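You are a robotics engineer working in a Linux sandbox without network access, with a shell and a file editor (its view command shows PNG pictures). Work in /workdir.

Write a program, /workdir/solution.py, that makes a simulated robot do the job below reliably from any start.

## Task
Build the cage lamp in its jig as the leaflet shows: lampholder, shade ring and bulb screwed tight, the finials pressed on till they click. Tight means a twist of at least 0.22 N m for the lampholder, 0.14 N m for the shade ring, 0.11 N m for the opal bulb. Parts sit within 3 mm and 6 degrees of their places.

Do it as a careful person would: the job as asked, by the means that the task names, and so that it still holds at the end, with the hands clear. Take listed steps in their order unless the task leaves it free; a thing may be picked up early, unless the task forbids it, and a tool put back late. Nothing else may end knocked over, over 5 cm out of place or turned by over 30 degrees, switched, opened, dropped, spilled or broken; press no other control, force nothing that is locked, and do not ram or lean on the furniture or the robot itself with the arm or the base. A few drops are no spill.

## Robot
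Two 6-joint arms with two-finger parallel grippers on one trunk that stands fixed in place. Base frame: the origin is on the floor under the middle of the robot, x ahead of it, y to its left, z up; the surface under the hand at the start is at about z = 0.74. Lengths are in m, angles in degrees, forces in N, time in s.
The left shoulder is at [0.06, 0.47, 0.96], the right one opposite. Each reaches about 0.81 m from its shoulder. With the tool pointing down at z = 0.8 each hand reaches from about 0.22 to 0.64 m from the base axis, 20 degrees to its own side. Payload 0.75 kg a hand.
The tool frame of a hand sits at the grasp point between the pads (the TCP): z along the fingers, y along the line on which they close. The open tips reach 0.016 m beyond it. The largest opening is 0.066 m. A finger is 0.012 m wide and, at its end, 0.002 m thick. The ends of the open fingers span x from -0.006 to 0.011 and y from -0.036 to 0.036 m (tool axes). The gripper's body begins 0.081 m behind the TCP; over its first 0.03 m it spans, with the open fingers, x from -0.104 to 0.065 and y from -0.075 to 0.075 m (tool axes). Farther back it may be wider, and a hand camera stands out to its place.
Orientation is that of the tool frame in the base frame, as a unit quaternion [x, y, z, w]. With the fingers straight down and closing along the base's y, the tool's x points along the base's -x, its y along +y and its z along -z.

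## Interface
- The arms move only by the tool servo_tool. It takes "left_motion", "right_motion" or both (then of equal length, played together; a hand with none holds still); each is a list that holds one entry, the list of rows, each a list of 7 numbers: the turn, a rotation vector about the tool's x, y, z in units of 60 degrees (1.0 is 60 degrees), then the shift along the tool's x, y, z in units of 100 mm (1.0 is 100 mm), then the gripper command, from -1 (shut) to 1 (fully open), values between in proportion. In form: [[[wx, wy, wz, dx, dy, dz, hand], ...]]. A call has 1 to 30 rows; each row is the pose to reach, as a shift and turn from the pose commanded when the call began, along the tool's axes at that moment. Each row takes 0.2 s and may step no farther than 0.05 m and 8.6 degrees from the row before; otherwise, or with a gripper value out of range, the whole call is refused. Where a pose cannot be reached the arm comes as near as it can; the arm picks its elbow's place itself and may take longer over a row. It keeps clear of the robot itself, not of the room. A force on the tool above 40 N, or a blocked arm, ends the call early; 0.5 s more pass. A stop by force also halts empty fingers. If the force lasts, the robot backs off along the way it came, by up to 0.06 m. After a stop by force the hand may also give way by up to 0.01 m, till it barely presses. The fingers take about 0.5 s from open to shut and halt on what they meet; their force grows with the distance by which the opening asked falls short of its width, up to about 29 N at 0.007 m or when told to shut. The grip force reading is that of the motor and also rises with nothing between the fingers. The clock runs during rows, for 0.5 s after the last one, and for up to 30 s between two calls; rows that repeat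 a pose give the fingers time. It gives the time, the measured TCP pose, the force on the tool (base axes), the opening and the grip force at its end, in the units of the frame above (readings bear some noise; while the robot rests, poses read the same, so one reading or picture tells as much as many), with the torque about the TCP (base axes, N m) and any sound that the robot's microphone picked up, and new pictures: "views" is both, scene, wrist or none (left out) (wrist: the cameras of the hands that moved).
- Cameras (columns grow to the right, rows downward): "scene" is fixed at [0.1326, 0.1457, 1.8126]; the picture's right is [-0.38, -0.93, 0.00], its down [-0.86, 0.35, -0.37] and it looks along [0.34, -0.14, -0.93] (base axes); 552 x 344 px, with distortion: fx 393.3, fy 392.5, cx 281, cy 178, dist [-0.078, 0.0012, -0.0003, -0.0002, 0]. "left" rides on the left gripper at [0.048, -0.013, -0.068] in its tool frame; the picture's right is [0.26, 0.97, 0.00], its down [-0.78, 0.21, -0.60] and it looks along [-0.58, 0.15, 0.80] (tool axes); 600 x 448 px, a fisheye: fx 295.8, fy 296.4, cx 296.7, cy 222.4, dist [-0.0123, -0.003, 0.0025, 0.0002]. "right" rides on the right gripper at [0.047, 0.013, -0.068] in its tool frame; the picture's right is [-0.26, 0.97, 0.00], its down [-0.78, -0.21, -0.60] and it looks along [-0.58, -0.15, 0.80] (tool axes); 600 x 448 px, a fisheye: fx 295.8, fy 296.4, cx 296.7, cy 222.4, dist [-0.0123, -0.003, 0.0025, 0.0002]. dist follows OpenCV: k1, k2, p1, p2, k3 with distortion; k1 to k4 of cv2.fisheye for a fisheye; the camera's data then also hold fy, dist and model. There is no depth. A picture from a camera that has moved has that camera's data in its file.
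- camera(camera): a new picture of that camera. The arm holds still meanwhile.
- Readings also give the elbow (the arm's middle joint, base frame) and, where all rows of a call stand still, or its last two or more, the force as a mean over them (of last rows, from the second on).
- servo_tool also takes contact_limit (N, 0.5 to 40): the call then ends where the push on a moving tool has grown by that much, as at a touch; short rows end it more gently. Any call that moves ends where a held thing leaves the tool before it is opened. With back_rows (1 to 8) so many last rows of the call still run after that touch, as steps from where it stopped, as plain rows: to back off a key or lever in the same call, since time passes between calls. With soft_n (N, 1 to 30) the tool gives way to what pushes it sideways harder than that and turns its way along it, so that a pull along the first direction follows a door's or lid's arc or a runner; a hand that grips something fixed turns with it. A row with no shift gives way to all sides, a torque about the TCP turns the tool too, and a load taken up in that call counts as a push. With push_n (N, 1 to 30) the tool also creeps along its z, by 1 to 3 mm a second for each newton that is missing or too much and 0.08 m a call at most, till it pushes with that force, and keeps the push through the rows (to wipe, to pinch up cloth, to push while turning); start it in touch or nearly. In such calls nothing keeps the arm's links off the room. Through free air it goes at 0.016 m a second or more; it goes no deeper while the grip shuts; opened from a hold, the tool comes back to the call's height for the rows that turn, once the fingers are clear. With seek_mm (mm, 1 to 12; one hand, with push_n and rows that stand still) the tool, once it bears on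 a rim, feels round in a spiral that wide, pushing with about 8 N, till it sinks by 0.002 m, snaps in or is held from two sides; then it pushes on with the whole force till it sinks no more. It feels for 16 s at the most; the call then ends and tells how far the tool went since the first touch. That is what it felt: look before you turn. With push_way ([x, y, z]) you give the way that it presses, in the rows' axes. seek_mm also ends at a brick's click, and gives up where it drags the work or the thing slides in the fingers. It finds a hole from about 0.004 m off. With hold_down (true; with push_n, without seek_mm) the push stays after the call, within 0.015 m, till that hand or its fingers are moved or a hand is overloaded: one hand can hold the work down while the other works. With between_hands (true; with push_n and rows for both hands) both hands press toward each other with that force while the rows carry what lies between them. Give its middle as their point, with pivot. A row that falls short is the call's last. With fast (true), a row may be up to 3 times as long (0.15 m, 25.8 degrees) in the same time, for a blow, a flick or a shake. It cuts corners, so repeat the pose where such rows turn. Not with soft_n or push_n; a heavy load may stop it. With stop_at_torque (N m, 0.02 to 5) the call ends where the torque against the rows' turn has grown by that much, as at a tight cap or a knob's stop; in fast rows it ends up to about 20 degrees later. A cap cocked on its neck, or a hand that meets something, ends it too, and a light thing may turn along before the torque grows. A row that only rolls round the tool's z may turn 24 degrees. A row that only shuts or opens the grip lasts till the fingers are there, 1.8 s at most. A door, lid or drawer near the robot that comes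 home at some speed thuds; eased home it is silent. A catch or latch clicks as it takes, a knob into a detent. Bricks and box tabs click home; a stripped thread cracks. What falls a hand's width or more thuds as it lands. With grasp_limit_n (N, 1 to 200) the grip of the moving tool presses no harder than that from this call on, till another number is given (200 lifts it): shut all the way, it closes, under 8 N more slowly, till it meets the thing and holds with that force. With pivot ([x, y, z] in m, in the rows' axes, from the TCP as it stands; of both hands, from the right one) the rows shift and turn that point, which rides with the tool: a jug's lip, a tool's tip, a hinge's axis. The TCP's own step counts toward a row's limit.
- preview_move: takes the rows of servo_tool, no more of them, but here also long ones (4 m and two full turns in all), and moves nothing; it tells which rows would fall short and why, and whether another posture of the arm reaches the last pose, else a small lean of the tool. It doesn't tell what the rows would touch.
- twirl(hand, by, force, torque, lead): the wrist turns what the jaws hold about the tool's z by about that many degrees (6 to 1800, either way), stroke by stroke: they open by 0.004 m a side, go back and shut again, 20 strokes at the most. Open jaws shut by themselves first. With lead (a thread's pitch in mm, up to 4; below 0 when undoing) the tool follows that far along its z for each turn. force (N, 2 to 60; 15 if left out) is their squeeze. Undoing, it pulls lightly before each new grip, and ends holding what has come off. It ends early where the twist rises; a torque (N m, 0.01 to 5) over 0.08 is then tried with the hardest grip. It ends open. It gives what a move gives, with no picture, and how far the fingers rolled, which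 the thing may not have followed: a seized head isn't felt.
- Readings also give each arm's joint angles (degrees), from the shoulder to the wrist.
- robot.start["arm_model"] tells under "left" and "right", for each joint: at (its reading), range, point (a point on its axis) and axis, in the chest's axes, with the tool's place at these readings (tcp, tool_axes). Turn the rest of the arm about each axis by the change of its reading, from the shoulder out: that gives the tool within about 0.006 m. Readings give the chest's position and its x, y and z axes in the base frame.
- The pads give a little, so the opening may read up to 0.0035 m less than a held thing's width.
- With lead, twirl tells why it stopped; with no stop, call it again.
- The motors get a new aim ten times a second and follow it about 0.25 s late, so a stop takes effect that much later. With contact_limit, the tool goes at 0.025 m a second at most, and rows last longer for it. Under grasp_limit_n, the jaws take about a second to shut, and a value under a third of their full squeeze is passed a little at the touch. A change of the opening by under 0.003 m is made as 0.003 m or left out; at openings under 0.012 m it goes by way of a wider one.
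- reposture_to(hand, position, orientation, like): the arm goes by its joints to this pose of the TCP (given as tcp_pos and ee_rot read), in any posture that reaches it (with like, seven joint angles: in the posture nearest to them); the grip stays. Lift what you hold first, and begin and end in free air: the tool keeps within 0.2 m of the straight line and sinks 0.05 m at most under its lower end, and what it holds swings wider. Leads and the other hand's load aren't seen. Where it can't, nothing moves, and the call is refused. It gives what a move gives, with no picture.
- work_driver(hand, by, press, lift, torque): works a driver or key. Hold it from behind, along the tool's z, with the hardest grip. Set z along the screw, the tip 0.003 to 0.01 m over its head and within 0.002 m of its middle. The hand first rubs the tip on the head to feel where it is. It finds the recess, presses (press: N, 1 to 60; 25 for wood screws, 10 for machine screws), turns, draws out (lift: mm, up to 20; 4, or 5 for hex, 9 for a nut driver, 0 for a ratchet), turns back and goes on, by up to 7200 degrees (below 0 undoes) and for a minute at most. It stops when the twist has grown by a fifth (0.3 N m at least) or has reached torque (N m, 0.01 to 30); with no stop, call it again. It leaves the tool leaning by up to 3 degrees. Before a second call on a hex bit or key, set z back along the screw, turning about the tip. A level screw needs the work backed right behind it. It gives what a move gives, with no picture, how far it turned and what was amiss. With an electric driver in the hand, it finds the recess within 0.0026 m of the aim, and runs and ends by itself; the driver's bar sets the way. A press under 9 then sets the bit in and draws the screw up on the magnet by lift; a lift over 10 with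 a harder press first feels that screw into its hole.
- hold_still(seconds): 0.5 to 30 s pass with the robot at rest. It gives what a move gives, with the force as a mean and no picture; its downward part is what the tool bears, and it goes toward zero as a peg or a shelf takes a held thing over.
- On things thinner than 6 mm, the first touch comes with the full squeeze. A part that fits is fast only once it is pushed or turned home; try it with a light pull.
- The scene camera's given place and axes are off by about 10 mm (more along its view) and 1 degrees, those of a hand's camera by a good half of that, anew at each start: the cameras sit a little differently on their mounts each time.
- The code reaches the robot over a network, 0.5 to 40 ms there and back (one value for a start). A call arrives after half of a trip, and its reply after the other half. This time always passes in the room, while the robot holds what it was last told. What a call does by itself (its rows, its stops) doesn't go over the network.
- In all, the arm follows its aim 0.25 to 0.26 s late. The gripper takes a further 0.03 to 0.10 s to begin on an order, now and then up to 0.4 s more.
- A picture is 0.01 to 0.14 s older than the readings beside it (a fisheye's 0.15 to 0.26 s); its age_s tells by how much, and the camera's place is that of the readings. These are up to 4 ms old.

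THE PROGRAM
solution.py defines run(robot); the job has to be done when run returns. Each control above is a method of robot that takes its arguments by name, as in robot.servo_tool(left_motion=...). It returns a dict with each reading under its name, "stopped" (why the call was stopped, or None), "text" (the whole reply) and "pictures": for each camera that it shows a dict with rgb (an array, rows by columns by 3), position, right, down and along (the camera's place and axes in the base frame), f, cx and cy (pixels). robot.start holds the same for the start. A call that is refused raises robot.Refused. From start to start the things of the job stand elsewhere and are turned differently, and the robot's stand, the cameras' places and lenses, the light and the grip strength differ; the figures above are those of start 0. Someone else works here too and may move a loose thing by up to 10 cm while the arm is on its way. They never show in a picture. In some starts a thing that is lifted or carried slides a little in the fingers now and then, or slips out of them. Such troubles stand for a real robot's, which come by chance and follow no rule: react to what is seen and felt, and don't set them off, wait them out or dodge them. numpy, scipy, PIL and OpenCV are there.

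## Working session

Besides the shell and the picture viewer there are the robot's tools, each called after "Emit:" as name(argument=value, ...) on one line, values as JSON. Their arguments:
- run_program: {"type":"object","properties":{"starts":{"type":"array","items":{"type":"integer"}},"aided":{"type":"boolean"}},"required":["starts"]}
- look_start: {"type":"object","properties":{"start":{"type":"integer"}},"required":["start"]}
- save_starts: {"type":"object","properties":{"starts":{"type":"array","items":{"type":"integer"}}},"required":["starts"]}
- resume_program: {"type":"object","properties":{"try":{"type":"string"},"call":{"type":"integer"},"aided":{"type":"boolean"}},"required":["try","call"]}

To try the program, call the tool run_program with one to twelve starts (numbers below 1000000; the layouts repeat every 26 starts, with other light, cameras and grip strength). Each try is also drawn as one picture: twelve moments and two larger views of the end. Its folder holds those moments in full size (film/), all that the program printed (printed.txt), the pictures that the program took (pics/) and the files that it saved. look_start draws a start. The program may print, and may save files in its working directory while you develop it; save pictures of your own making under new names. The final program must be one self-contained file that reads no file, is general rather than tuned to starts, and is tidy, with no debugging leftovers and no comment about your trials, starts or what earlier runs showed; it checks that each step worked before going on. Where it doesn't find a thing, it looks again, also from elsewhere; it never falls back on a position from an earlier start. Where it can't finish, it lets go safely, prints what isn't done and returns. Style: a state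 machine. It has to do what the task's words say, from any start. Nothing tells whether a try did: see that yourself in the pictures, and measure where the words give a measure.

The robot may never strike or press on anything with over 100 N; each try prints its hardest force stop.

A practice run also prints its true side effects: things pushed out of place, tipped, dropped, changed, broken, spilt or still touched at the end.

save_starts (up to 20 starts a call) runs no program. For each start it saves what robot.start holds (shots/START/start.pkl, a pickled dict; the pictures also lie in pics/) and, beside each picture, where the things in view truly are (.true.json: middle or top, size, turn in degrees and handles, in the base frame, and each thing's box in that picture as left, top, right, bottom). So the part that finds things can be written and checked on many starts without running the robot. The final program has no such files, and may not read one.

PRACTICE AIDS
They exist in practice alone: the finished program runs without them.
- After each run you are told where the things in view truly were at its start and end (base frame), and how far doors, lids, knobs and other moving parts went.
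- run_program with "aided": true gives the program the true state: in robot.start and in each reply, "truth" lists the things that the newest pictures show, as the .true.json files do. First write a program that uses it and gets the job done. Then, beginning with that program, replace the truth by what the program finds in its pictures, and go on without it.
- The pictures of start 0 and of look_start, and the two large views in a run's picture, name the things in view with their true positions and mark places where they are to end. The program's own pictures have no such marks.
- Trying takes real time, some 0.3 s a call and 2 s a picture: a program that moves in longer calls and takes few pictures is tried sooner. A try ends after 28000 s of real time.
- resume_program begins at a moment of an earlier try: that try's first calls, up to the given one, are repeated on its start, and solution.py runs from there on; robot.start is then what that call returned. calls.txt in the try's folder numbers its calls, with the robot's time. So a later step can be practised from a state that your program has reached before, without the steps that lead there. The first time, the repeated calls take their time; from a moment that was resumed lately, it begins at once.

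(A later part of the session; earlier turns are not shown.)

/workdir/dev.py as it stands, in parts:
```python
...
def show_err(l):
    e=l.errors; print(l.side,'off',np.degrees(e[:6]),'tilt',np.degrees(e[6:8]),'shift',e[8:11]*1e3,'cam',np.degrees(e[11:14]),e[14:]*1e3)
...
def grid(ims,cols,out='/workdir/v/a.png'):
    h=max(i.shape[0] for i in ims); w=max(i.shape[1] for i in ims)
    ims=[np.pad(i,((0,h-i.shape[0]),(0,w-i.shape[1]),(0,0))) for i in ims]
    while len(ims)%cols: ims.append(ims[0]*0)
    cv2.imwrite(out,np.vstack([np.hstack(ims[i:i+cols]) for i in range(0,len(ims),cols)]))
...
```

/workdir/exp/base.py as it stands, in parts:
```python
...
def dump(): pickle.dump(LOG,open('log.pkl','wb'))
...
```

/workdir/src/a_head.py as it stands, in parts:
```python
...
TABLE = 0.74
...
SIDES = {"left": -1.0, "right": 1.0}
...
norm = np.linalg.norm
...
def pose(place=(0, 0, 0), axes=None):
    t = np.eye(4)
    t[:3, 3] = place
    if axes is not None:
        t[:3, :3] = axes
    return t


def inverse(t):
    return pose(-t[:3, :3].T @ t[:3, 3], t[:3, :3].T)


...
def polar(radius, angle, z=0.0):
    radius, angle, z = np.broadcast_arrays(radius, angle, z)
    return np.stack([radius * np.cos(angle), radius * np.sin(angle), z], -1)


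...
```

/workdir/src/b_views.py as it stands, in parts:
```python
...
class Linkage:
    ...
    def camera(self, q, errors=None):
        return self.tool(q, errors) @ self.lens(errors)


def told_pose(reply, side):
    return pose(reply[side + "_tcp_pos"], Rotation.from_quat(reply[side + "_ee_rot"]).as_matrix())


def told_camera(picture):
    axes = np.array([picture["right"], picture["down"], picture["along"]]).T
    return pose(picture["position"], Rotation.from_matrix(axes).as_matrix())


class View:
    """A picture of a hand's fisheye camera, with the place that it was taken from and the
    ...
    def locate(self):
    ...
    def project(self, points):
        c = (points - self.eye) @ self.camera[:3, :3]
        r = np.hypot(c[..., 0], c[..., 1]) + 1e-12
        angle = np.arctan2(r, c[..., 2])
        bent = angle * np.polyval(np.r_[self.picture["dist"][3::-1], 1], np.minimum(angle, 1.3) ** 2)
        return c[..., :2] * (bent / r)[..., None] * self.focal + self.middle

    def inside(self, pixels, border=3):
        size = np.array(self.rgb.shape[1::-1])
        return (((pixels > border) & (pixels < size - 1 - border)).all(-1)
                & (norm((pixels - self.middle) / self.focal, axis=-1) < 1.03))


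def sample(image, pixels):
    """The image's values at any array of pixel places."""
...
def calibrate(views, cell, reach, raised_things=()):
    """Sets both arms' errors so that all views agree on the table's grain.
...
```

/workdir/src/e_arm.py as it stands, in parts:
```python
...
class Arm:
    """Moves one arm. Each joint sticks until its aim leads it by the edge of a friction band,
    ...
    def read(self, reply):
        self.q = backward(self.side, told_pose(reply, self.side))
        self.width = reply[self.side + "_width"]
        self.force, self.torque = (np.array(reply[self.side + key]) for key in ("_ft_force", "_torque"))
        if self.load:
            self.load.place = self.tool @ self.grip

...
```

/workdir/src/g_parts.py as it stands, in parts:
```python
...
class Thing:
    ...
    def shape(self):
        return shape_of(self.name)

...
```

```bash
cd /workdir
cat >> dev.py <<'P'
import json
class Fake:
    pass
def survey(run,cal=True):
    if isinstance(run,int): run=sorted(glob.glob('/workdir/runs/*_start%d/log.pkl'%run),key=lambda f:'007' not in f and '008' not in f)[0][:-8]
    L=pickle.load(open(run+'/log.pkl','rb')); c=Fake(); c.arms=[Arm(c,k) for k in SIDES]; V=[]
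    for a in c.arms:
        m=[inverse(told_pose(o,a.side))@told_camera(o['pictures'][a.side]) for o in L if o['side']==a.side]
        a.linkage.mount=pose(np.mean([x[:3,3] for x in m],0),Rotation.from_matrix([x[:3,:3] for x in m]).mean().as_matrix())
    done=cal and os.path.exists(run+'/cal.pkl')
    if done:
        err,nud=pickle.load(open(run+'/cal.pkl','rb'))
        for a,e in zip(c.arms,err): a.linkage.errors=e
    for o in L:
        for a in c.arms: a.read(o)
        a=c.arms[o['side']=='right']; V.append(View(a,o['pictures'][a.side]))
    if done:
        for v,n in zip(V,nud): v.nudge=n; v.locate()
    elif cal:
        for cell,reach in ((0.002,20),(0.0015,6),(0.00125,3)): n=calibrate(V,cell,reach)
        print(run,n)
        pickle.dump(([a.linkage.errors for a in c.arms],[v.nudge for v in V]),open(run+'/cal.pkl','wb'))
    return c,V
def truth(n):
    T={}
    for f in glob.glob('/workdir/shots/%d/pics/*.true.json'%(n%26)):
        d=json.load(open(f))
        for t in (d if isinstance(d,list) else d['things']): T[(t['name'],tuple(t['centre']))]=t
    return list(T.values())
def bgr(v,gamma=0.8): return np.ascontiguousarray((255*(np.clip(v.rgb,0,255)/255)**gamma).astype(np.uint8)[::-1,::-1,::-1])
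RUNS=[0,2,3,4,7,8,9,10,16,19,21,23]
P
cat > t.py <<'P'
from dev import *
for n in RUNS[int(sys.argv[1])::2]:
    t=time.time(); c,V=survey(n); print(n,'%.1f'%(time.time()-t),'nudge',np.array([v.nudge for v in V]).std(0)*1e3)
    for a in c.arms: show_err(a.linkage)
    if n==9: grid([cv2.resize(bgr(v)[:,30:570],None,fx=.7,fy=.7,interpolation=cv2.INTER_AREA) for v in V],5)
P
export OMP_NUM_THREADS=1; (python t.py 0 > /tmp/o0 & python t.py 1 > /tmp/o1; wait); cat /tmp/o0 /tmp/o1
```

```text
/workdir/runs/007_start0 [349 313 375 383 174 160 260 255  96  83 403 361 335 233]
0 7.0 nudge [0.08 0.13 0.08 0.56 0.41 0.22]
left off [ 0.27  0.35  0.21 -2.92  0.86  0.43] tilt [ 0.15 -0.62] shift [ 0.02 -0.63  2.89] cam [ 0.12  0.12 -0.02] [ 3.06 -2.09 -8.73]
right off [ 0.38  0.13 -0.2   0.51 -1.23 -4.64] tilt [ 0.06 -0.2 ] shift [-0.02  0.63 -0.95] cam [-0.22  0.05 -0.25] [ 4.46  0.88 -4.79]
/workdir/runs/007_start3 [270 307 384 252 184 106 241 339 171 198 330 367 310 315]
3 7.4 nudge [0.05 0.05 0.06 0.28 0.23 0.3 ]
left off [ 0.1   0.15 -0.12 -1.07 -1.99  2.83] tilt [-0.1  -0.04] shift [-0.31  1.68  1.43] cam [-0.79 -0.26 -0.15] [-3.46  1.01 10.64]
right off [-0.46  0.1  -0.48  2.55 -2.76  2.52] tilt [0.1  0.05] shift [ 0.31 -1.68  0.22] cam [-0.26 -0.01  0.16] [ 1.19 -2.46  1.03]
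/workdir/runs/007_start7 [374 346 428 392 179 133 271 124  54 123 355 365 269 285]
7 7.5 nudge [0.13 0.11 0.06 0.53 0.6  0.23]
left off [ 0.99  0.29 -0.75 -4.01  0.95  0.3 ] tilt [ 0.28 -0.22] shift [-0.13 -1.14  2.11] cam [-0.47  0.4  -0.02] [-1.85  0.73 -1.95]
right off [ 0.83  0.38 -0.76 -2.25  0.37  2.43] tilt [-0.1  -0.19] shift [ 0.13  1.14 -0.71] cam [ 0.06 -0.    0.15] [ 6.   -1.14 -6.52]
/workdir/runs/007_start9 [267 225 280 379  51  78 196 290 158 195 460 377 259 237]
9 6.9 nudge [0.1  0.14 0.08 0.7  0.46 0.37]
left off [-0.73 -0.07  0.01  0.89  1.24  1.85] tilt [-0.17  0.08] shift [0.54 1.36 2.33] cam [ 0.21  0.04 -0.1 ] [1.   0.17 1.19]
right off [ 0.33  0.07 -0.12 -0.26 -0.74 -0.86] tilt [ 0.   -0.15] shift [-0.54 -1.36 -0.72] cam [ 0.19 -0.09 -0.07] [ 1.83  4.51 -3.6 ]
/workdir/runs/007_start16 [306 294 329 282 151 136 243 266 167 182 327 357 278 342]
16 6.9 nudge [0.15 0.11 0.07 0.55 0.67 0.33]
left off [ 1.22  0.48 -0.83 -2.39  0.91 -3.37] tilt [-0.05 -0.08] shift [-0.62 -0.79 -0.12] cam [-0.4  -0.23  0.16] [-2.12  3.91  1.54]
right off [ 0.    0.09  0.1  -1.65  2.32 -0.71] tilt [-0.05 -0.17] shift [0.62 0.79 0.99] cam [ 0.52 -0.37 -0.07] [-6.23  3.31  3.26]
/workdir/runs/007_start21 [340 363 381 453 254 165 270 197 118 204 393 356 334 360]
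21 7.0 nudge [0.1  0.13 0.11 0.62 0.49 0.51]
left off [ 0.25  0.17  0.23 -1.01 -1.9   0.87] tilt [-0.06 -0.27] shift [ 0.08 -0.14  1.46] cam [-0.25 -0.24 -0.09] [0.02 6.93 8.98]
right off [ 0.42  0.04  0.21 -1.08 -2.37  0.52] tilt [ 0.16 -0.15] shift [-0.08  0.14  1.03] cam [ 0.26 -0.08  0.02] [-7.99 -1.05  5.52]
/workdir/runs/007_start2 [329 344 370 287 176 141 265 296 192 197 363 394 350 358]
2 7.3 nudge [0.1  0.08 0.07 0.34 0.45 0.41]
left off [-0.7   0.13 -0.09  2.96 -0.34 -2.81] tilt [-0.32  0.03] shift [0.05 1.77 0.7 ] cam [ 0.49 -0.29  0.11] [2.26 6.8  2.95]
right off [-0.69 -0.21  0.1   1.43  0.64 -1.68] tilt [ 0.12 -0.12] shift [-0.05 -1.77 -0.76] cam [ 0.3  -0.07 -0.09] [ 3.92  1.33 -6.52]
/workdir/runs/007_start4 [432 317 354 471 167 203 288 247 122 187 407 370 284 289]
4 7.7 nudge [0.14 0.07 0.07 0.36 0.58 0.39]
left off [-0.54 -0.04  0.16  2.71 -0.52  2.31] tilt [-0.24  0.11] shift [-0.15  1.68  2.38] cam [-0.19  0.16 -0.14] [ 6.49  0.98 -5.8 ]
right off [-0.75  0.33  0.12  1.57  0.85 -0.31] tilt [ 0.18 -0.48] shift [ 0.15 -1.68  0.45] cam [-0.73  0.2  -0.05] [-0.62  4.9  -2.85]
/workdir/runs/007_start8 [204 362 277 297 218 111 244 191 213 198 339 246 323 245]
8 7.4 nudge [0.06 0.07 0.07 0.34 0.29 0.32]
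left off [ 0.09 -0.05 -0.2   1.87 -2.48  0.27] tilt [ 0.02 -0.06] shift [ 0.18 -0.02 -0.01] cam [-0.43 -0.22  0.01] [-9.9  -1.83 15.63]
right off [ 0.49  0.03 -0.02 -3.54  0.43  2.27] tilt [-0.39 -0.17] shift [-0.18  0.02 -0.26] cam [ 0.08 -1.05  0.09] [0.5  5.14 5.89]
/workdir/runs/007_start10 [292 295 301 193  99  84 239 213 256 194 440 336 348 328]
10 6.9 nudge [0.1  0.12 0.09 0.7  0.48 0.23]
left off [ 0.37 -0.14  0.2  -1.73 -0.44 -0.08] tilt [-0.01  0.23] shift [ 0.18 -1.34  3.02] cam [-0.39 -0.09  0.  ] [ 4.02 -0.87 -3.51]
right off [ 0.81  0.31 -0.97 -2.43  0.49  0.52] tilt [-0.11 -0.1 ] shift [-0.18  1.34 -0.65] cam [ 0.16 -0.21  0.03] [-4.35 -1.99  4.14]
/workdir/runs/007_start19 [271 294 357 419 254 132 261 221  59 111 284 296 235 284]
19 7.1 nudge [0.1  0.1  0.09 0.58 0.47 0.82]
left off [ 1.19  0.11  0.57 -2.01 -2.25  3.63] tilt [ 0.11 -0.43] shift [-0.88 -0.49  0.2 ] cam [-0.42 -0.07 -0.18] [ 3.91 -3.72 -3.45]
right off [-0.43  0.3  -0.4  -0.16  2.03  2.16] tilt [-0.   -0.29] shift [ 0.88  0.49 -0.76] cam [-0.25 -0.21  0.1 ] [-2.22  2.49  5.88]
/workdir/runs/007_start23 [320 344 374 387 169 154 296 161  94 188 387 395 293 286]
23 7.1 nudge [0.13 0.09 0.04 0.46 0.47 0.31]
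left off [-0.26 -0.07  0.1   0.78  1.21 -0.39] tilt [-0.27  0.06] shift [ 0.99 -0.52  0.21] cam [ 0.2  -0.07 -0.01] [-0.68  5.82  3.22]
right off [ 1.62  0.27 -0.22 -4.62  0.41  2.93] tilt [-0.33 -0.36] shift [-0.99  0.52 -0.04] cam [0.2  0.15 0.16] [-8.74 -2.1  11.72]
```

View /workdir/v/a.png

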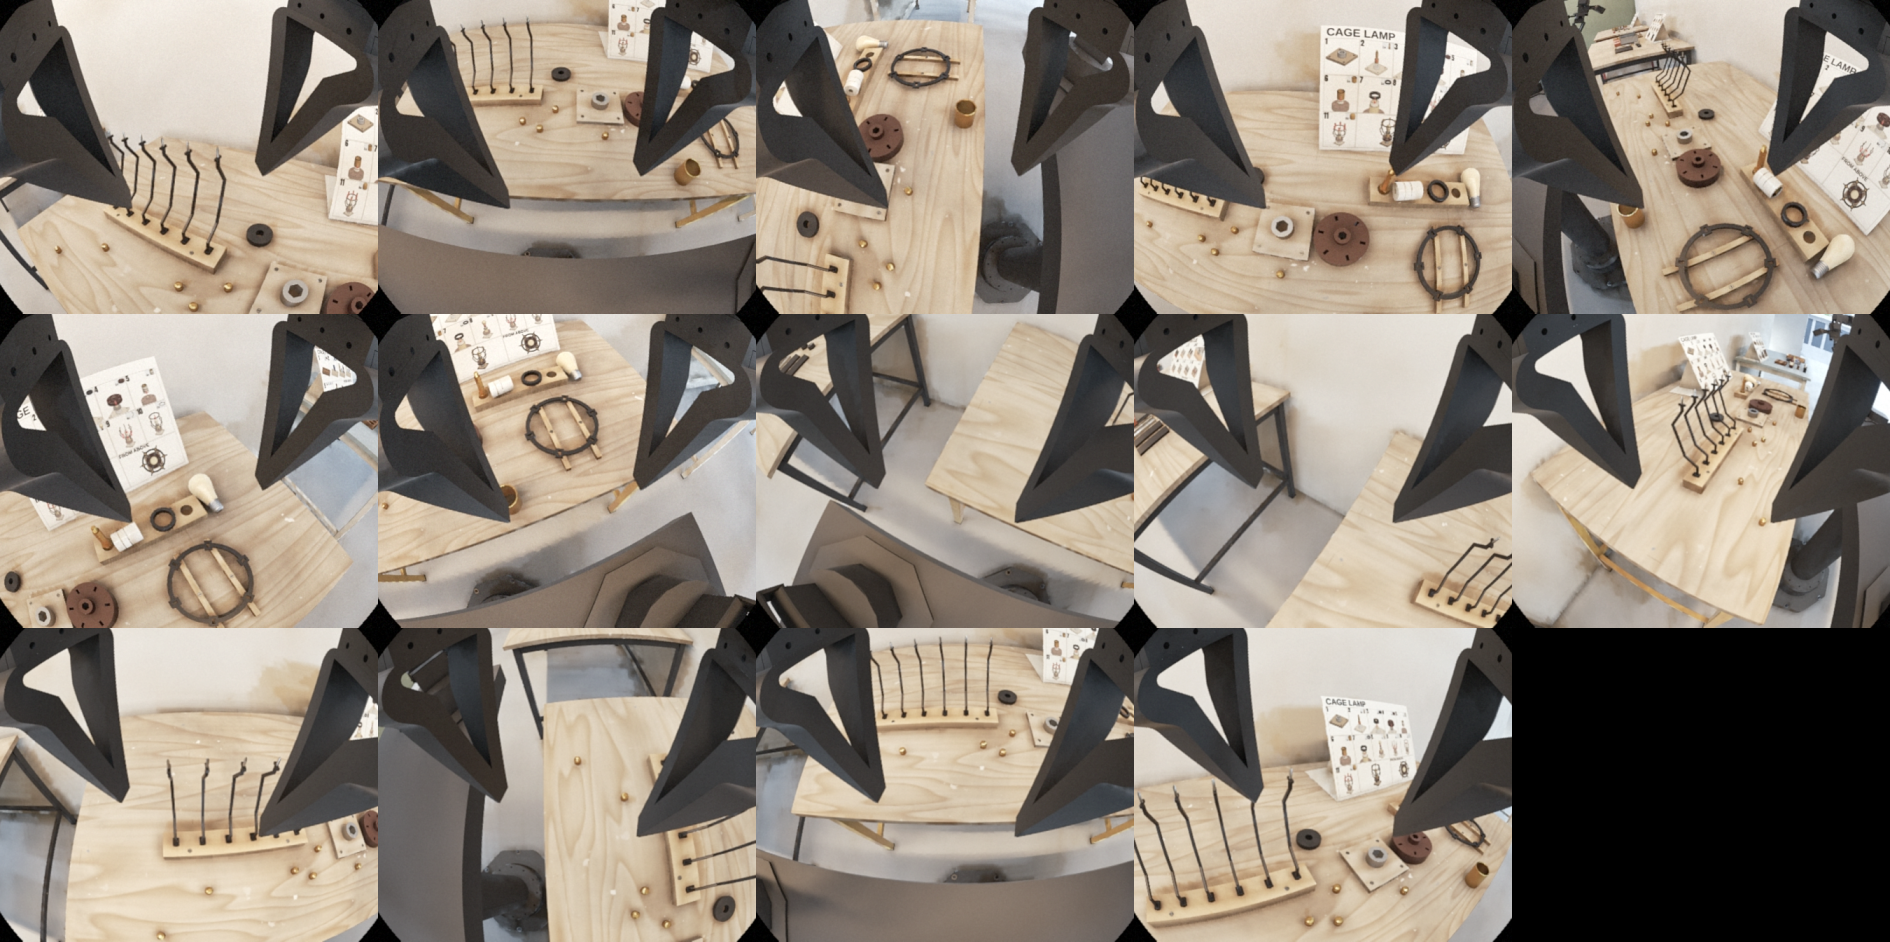

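```bash
cd /workdir; cat > t.py <<'P'
from dev import *
def prep(v):
    blocked=np.zeros(v.rgb.shape[:2],np.uint8)
    d=v.robot[:,:3]-v.eye; far=norm(d,axis=1); ok=(d@v.camera[:3,2]>0.2*far)&(far>v.robot[:,3])
    for p,r in zip(v.project(v.robot[ok,:3]),v.focal[0]*np.arcsin(v.robot[ok,3]/far[ok])):
        cv2.circle(blocked,np.int32(p),int(1.1*r+6),1,-1)
    v.free=np.float32(1-blocked)
    P=np.stack(np.meshgrid(np.arange(.3,.72,.01),np.arange(-.55,.35,.01),[TABLE]),-1).reshape(-1,3)
    px=v.project(P); ok=v.inside(px)&(sample(v.free,px)>.99)
    L=np.log(v.rgb+10); v.tint=L-np.median(sample(L,px[ok]),0)
def mosaic(V,h,cell=0.003):
    P=np.stack(np.meshgrid(np.arange(.82,.12,-cell),np.arange(.6,-.72,-cell),[TABLE+h],indexing='ij'),-1)[:,:,0]
    C=[]
    for v in V:
        px=v.project(P); d=P-v.eye
        ok=v.inside(px)&(sample(v.free,px)>.99)&(norm(d,axis=-1)<0.6)
        C.append(np.where(ok[...,None],sample(v.tint,px),np.nan))
    C=np.sort(C,0); n=np.isfinite(C).sum(0)
    return (np.take_along_axis(C,(n[None]-1)//2,0)+np.take_along_axis(C,np.minimum(n[None]//2,len(V)-1),0))[0]/2,n[...,0]
if __name__=='__main__':
  ims=[]
  for n in (0,9,10,19):
    c,V=survey(n)
    for v in V: prep(v)
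    for h in (0.008,0.03):
        t=time.time(); M,k=mosaic(V,h); print(time.time()-t)
        ims.append(cv2.resize(np.uint8(np.clip(np.exp(np.nan_to_num(M,nan=-1))*170,0,255))[...,::-1],None,fx=2,fy=2))
  grid(ims,2)
P
python t.py
```

```text
0.3356168270111084
0.2853729724884033
0.30240511894226074
0.2629106044769287
0.25643444061279297
0.2541816234588623
0.3016214370727539
0.3136258125305176
```

View /workdir/v/a.png

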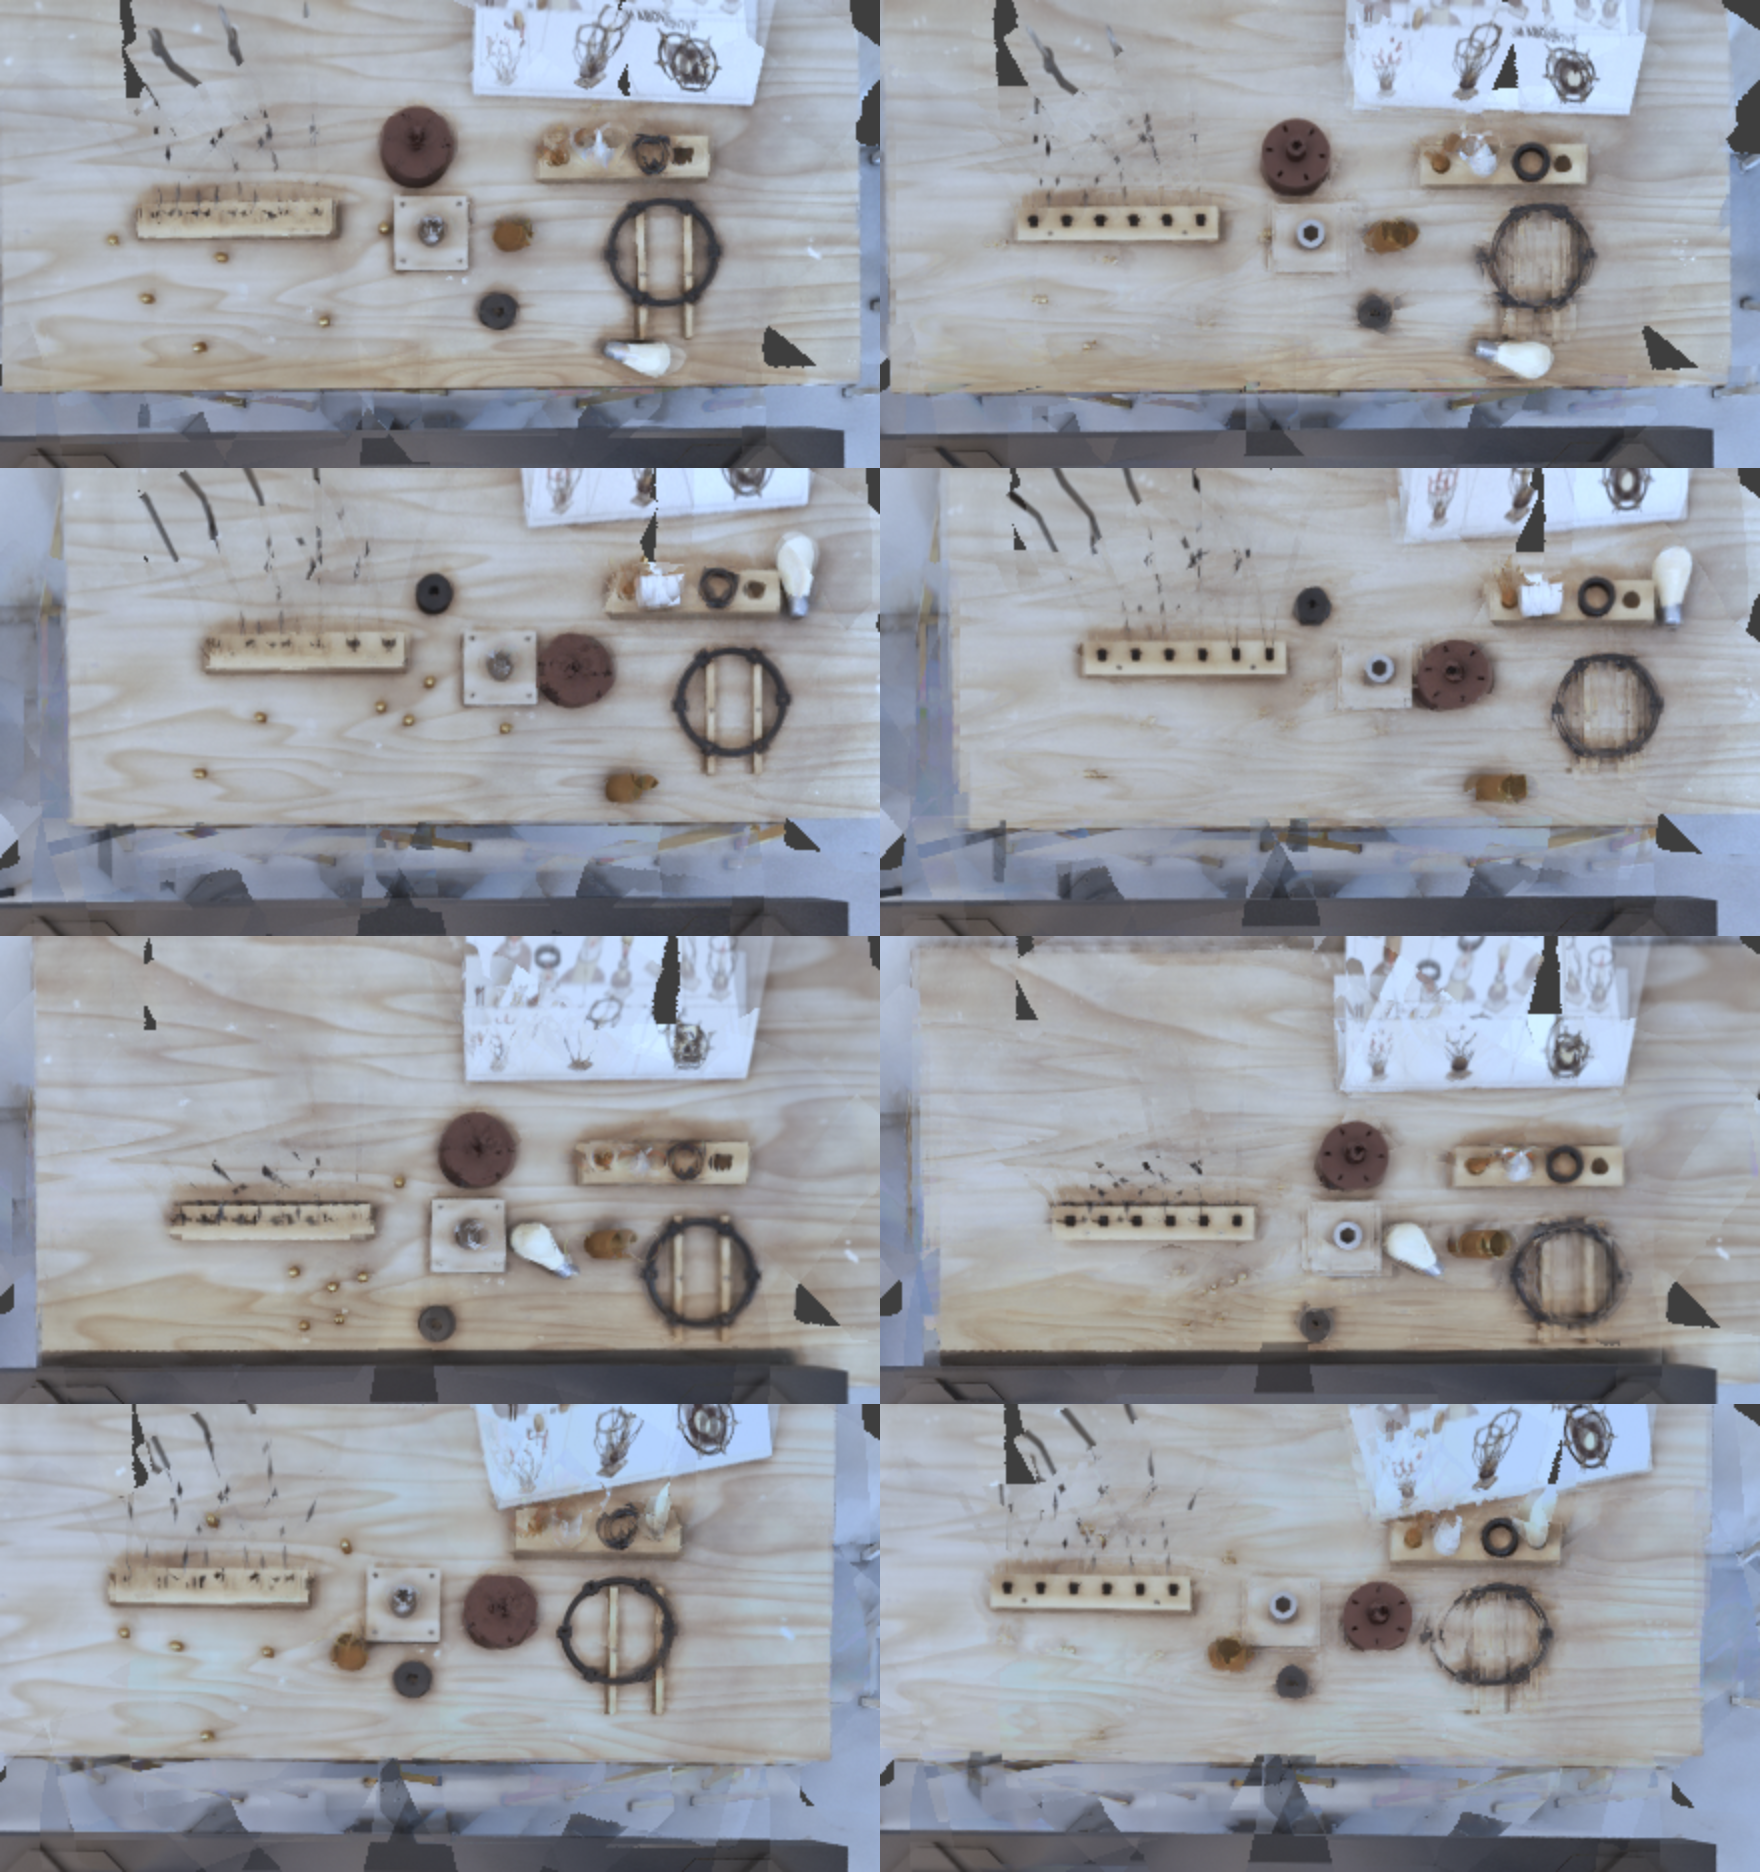

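```bash
cd /workdir; cp t.py exp/mos.py; cat > t.py <<'P'
from dev import *
sys.path.insert(0,'exp')
from mos import prep,mosaic
import collections
S=collections.defaultdict(list)
for n in RUNS:
    c,V=survey(n)
    for v in V: prep(v)
    for t in truth(n):
        nm=t['name']; p=np.array(t['centre'])
        r={'cord grip':.003,'lamp collar':.017,'slotted hub':.025,'brass sleeve':.01,'cage hoop':.076,'lampholder':.008,'shade ring':.023,'opal bulb':.008,'brass finial':.003}.get(nm)
        if r is None: continue
        P=p+polar(r,np.arange(12)*.52)
        for v in V:
            px=v.project(P); ok=v.inside(px)&(sample(v.free,px)>.99)&(norm(P-v.eye,axis=-1)<0.6)
            if ok.all(): S[nm].append(np.r_[n,np.median(sample(v.tint,px),0)])
    j=np.array([t for t in truth(n) if t['name']=='cord grip'][0]['centre'])+[-.105,.195,0] if any(t['name']=='cord grip' for t in truth(n)) else None
    for nm,P in (('table',np.c_[np.random.uniform(.35,.6,300),np.random.uniform(-.4,.3,300),np.full(300,TABLE)]),):
        for v in V:
            px=v.project(P); ok=v.inside(px)&(sample(v.free,px)>.99)
            for x in sample(v.tint,px)[ok]: S[nm].append(np.r_[n,x])
B=np.array([[1/3,1/3,1/3],[1,-1,0],[.5,.5,-1]])
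for k,a in S.items():
    a=np.array(a); f=a[:,1:]@B.T
    m=np.array([np.median(f[a[:,0]==n],0) for n in RUNS if (a[:,0]==n).any()])
    print('%-13s'%k,len(a),'10/50/90',np.percentile(f,[10,50,90],0).T.round(2).tolist(),'per-start range',m.min(0),m.max(0))
P
python t.py
```

```text
cord grip     56 10/50/90 [[-0.7, -0.57, -0.41], [0.2, 0.3, 0.35], [0.38, 0.48, 0.53]] per-start range [-0.68  0.2   0.32] [-0.39  0.34  0.53]
lamp collar   59 10/50/90 [[-1.1, -0.97, -0.7], [-0.04, -0.0, 0.05], [-0.14, -0.09, -0.01]] per-start range [-1.12 -0.03 -0.14] [-0.7   0.05  0.  ]
slotted hub   50 10/50/90 [[-0.91, -0.83, -0.69], [0.21, 0.25, 0.27], [0.09, 0.12, 0.16]] per-start range [-0.86  0.22  0.09] [-0.74  0.26  0.16]
brass sleeve  54 10/50/90 [[-1.29, -0.77, -0.62], [0.15, 0.27, 0.32], [0.21, 0.48, 0.55]] per-start range [-1.13  0.16  0.27] [-0.68  0.3   0.53]
cage hoop     35 10/50/90 [[-1.13, -0.99, -0.76], [-0.03, 0.02, 0.08], [-0.13, -0.06, 0.02]] per-start range [-1.12 -0.03 -0.14] [-0.67  0.05  0.01]
lampholder    56 10/50/90 [[0.05, 0.21, 0.34], [-0.12, -0.09, -0.05], [-0.22, -0.18, -0.12]] per-start range [ 0.1  -0.11 -0.21] [ 0.34 -0.06 -0.12]
shade ring    50 10/50/90 [[-1.34, -1.08, -0.57], [-0.02, 0.06, 0.16], [-0.11, 0.0, 0.19]] per-start range [-1.42 -0.02 -0.1 ] [-0.55  0.17  0.22]
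opal bulb     51 10/50/90 [[0.19, 0.25, 0.33], [-0.13, -0.09, -0.06], [-0.15, -0.11, -0.07]] per-start range [ 0.18 -0.16 -0.17] [ 0.32 -0.06 -0.07]
brass finial  122 10/50/90 [[-0.56, -0.28, -0.05], [0.03, 0.12, 0.21], [0.15, 0.28, 0.43]] per-start range [-0.49  0.07  0.2 ] [-0.15  0.18  0.42]
table         26228 10/50/90 [[-0.72, -0.02, 0.11], [-0.04, 0.01, 0.13], [-0.07, 0.01, 0.14]] per-start range [-0.05 -0.01 -0.01] [0.02 0.02 0.02]
```

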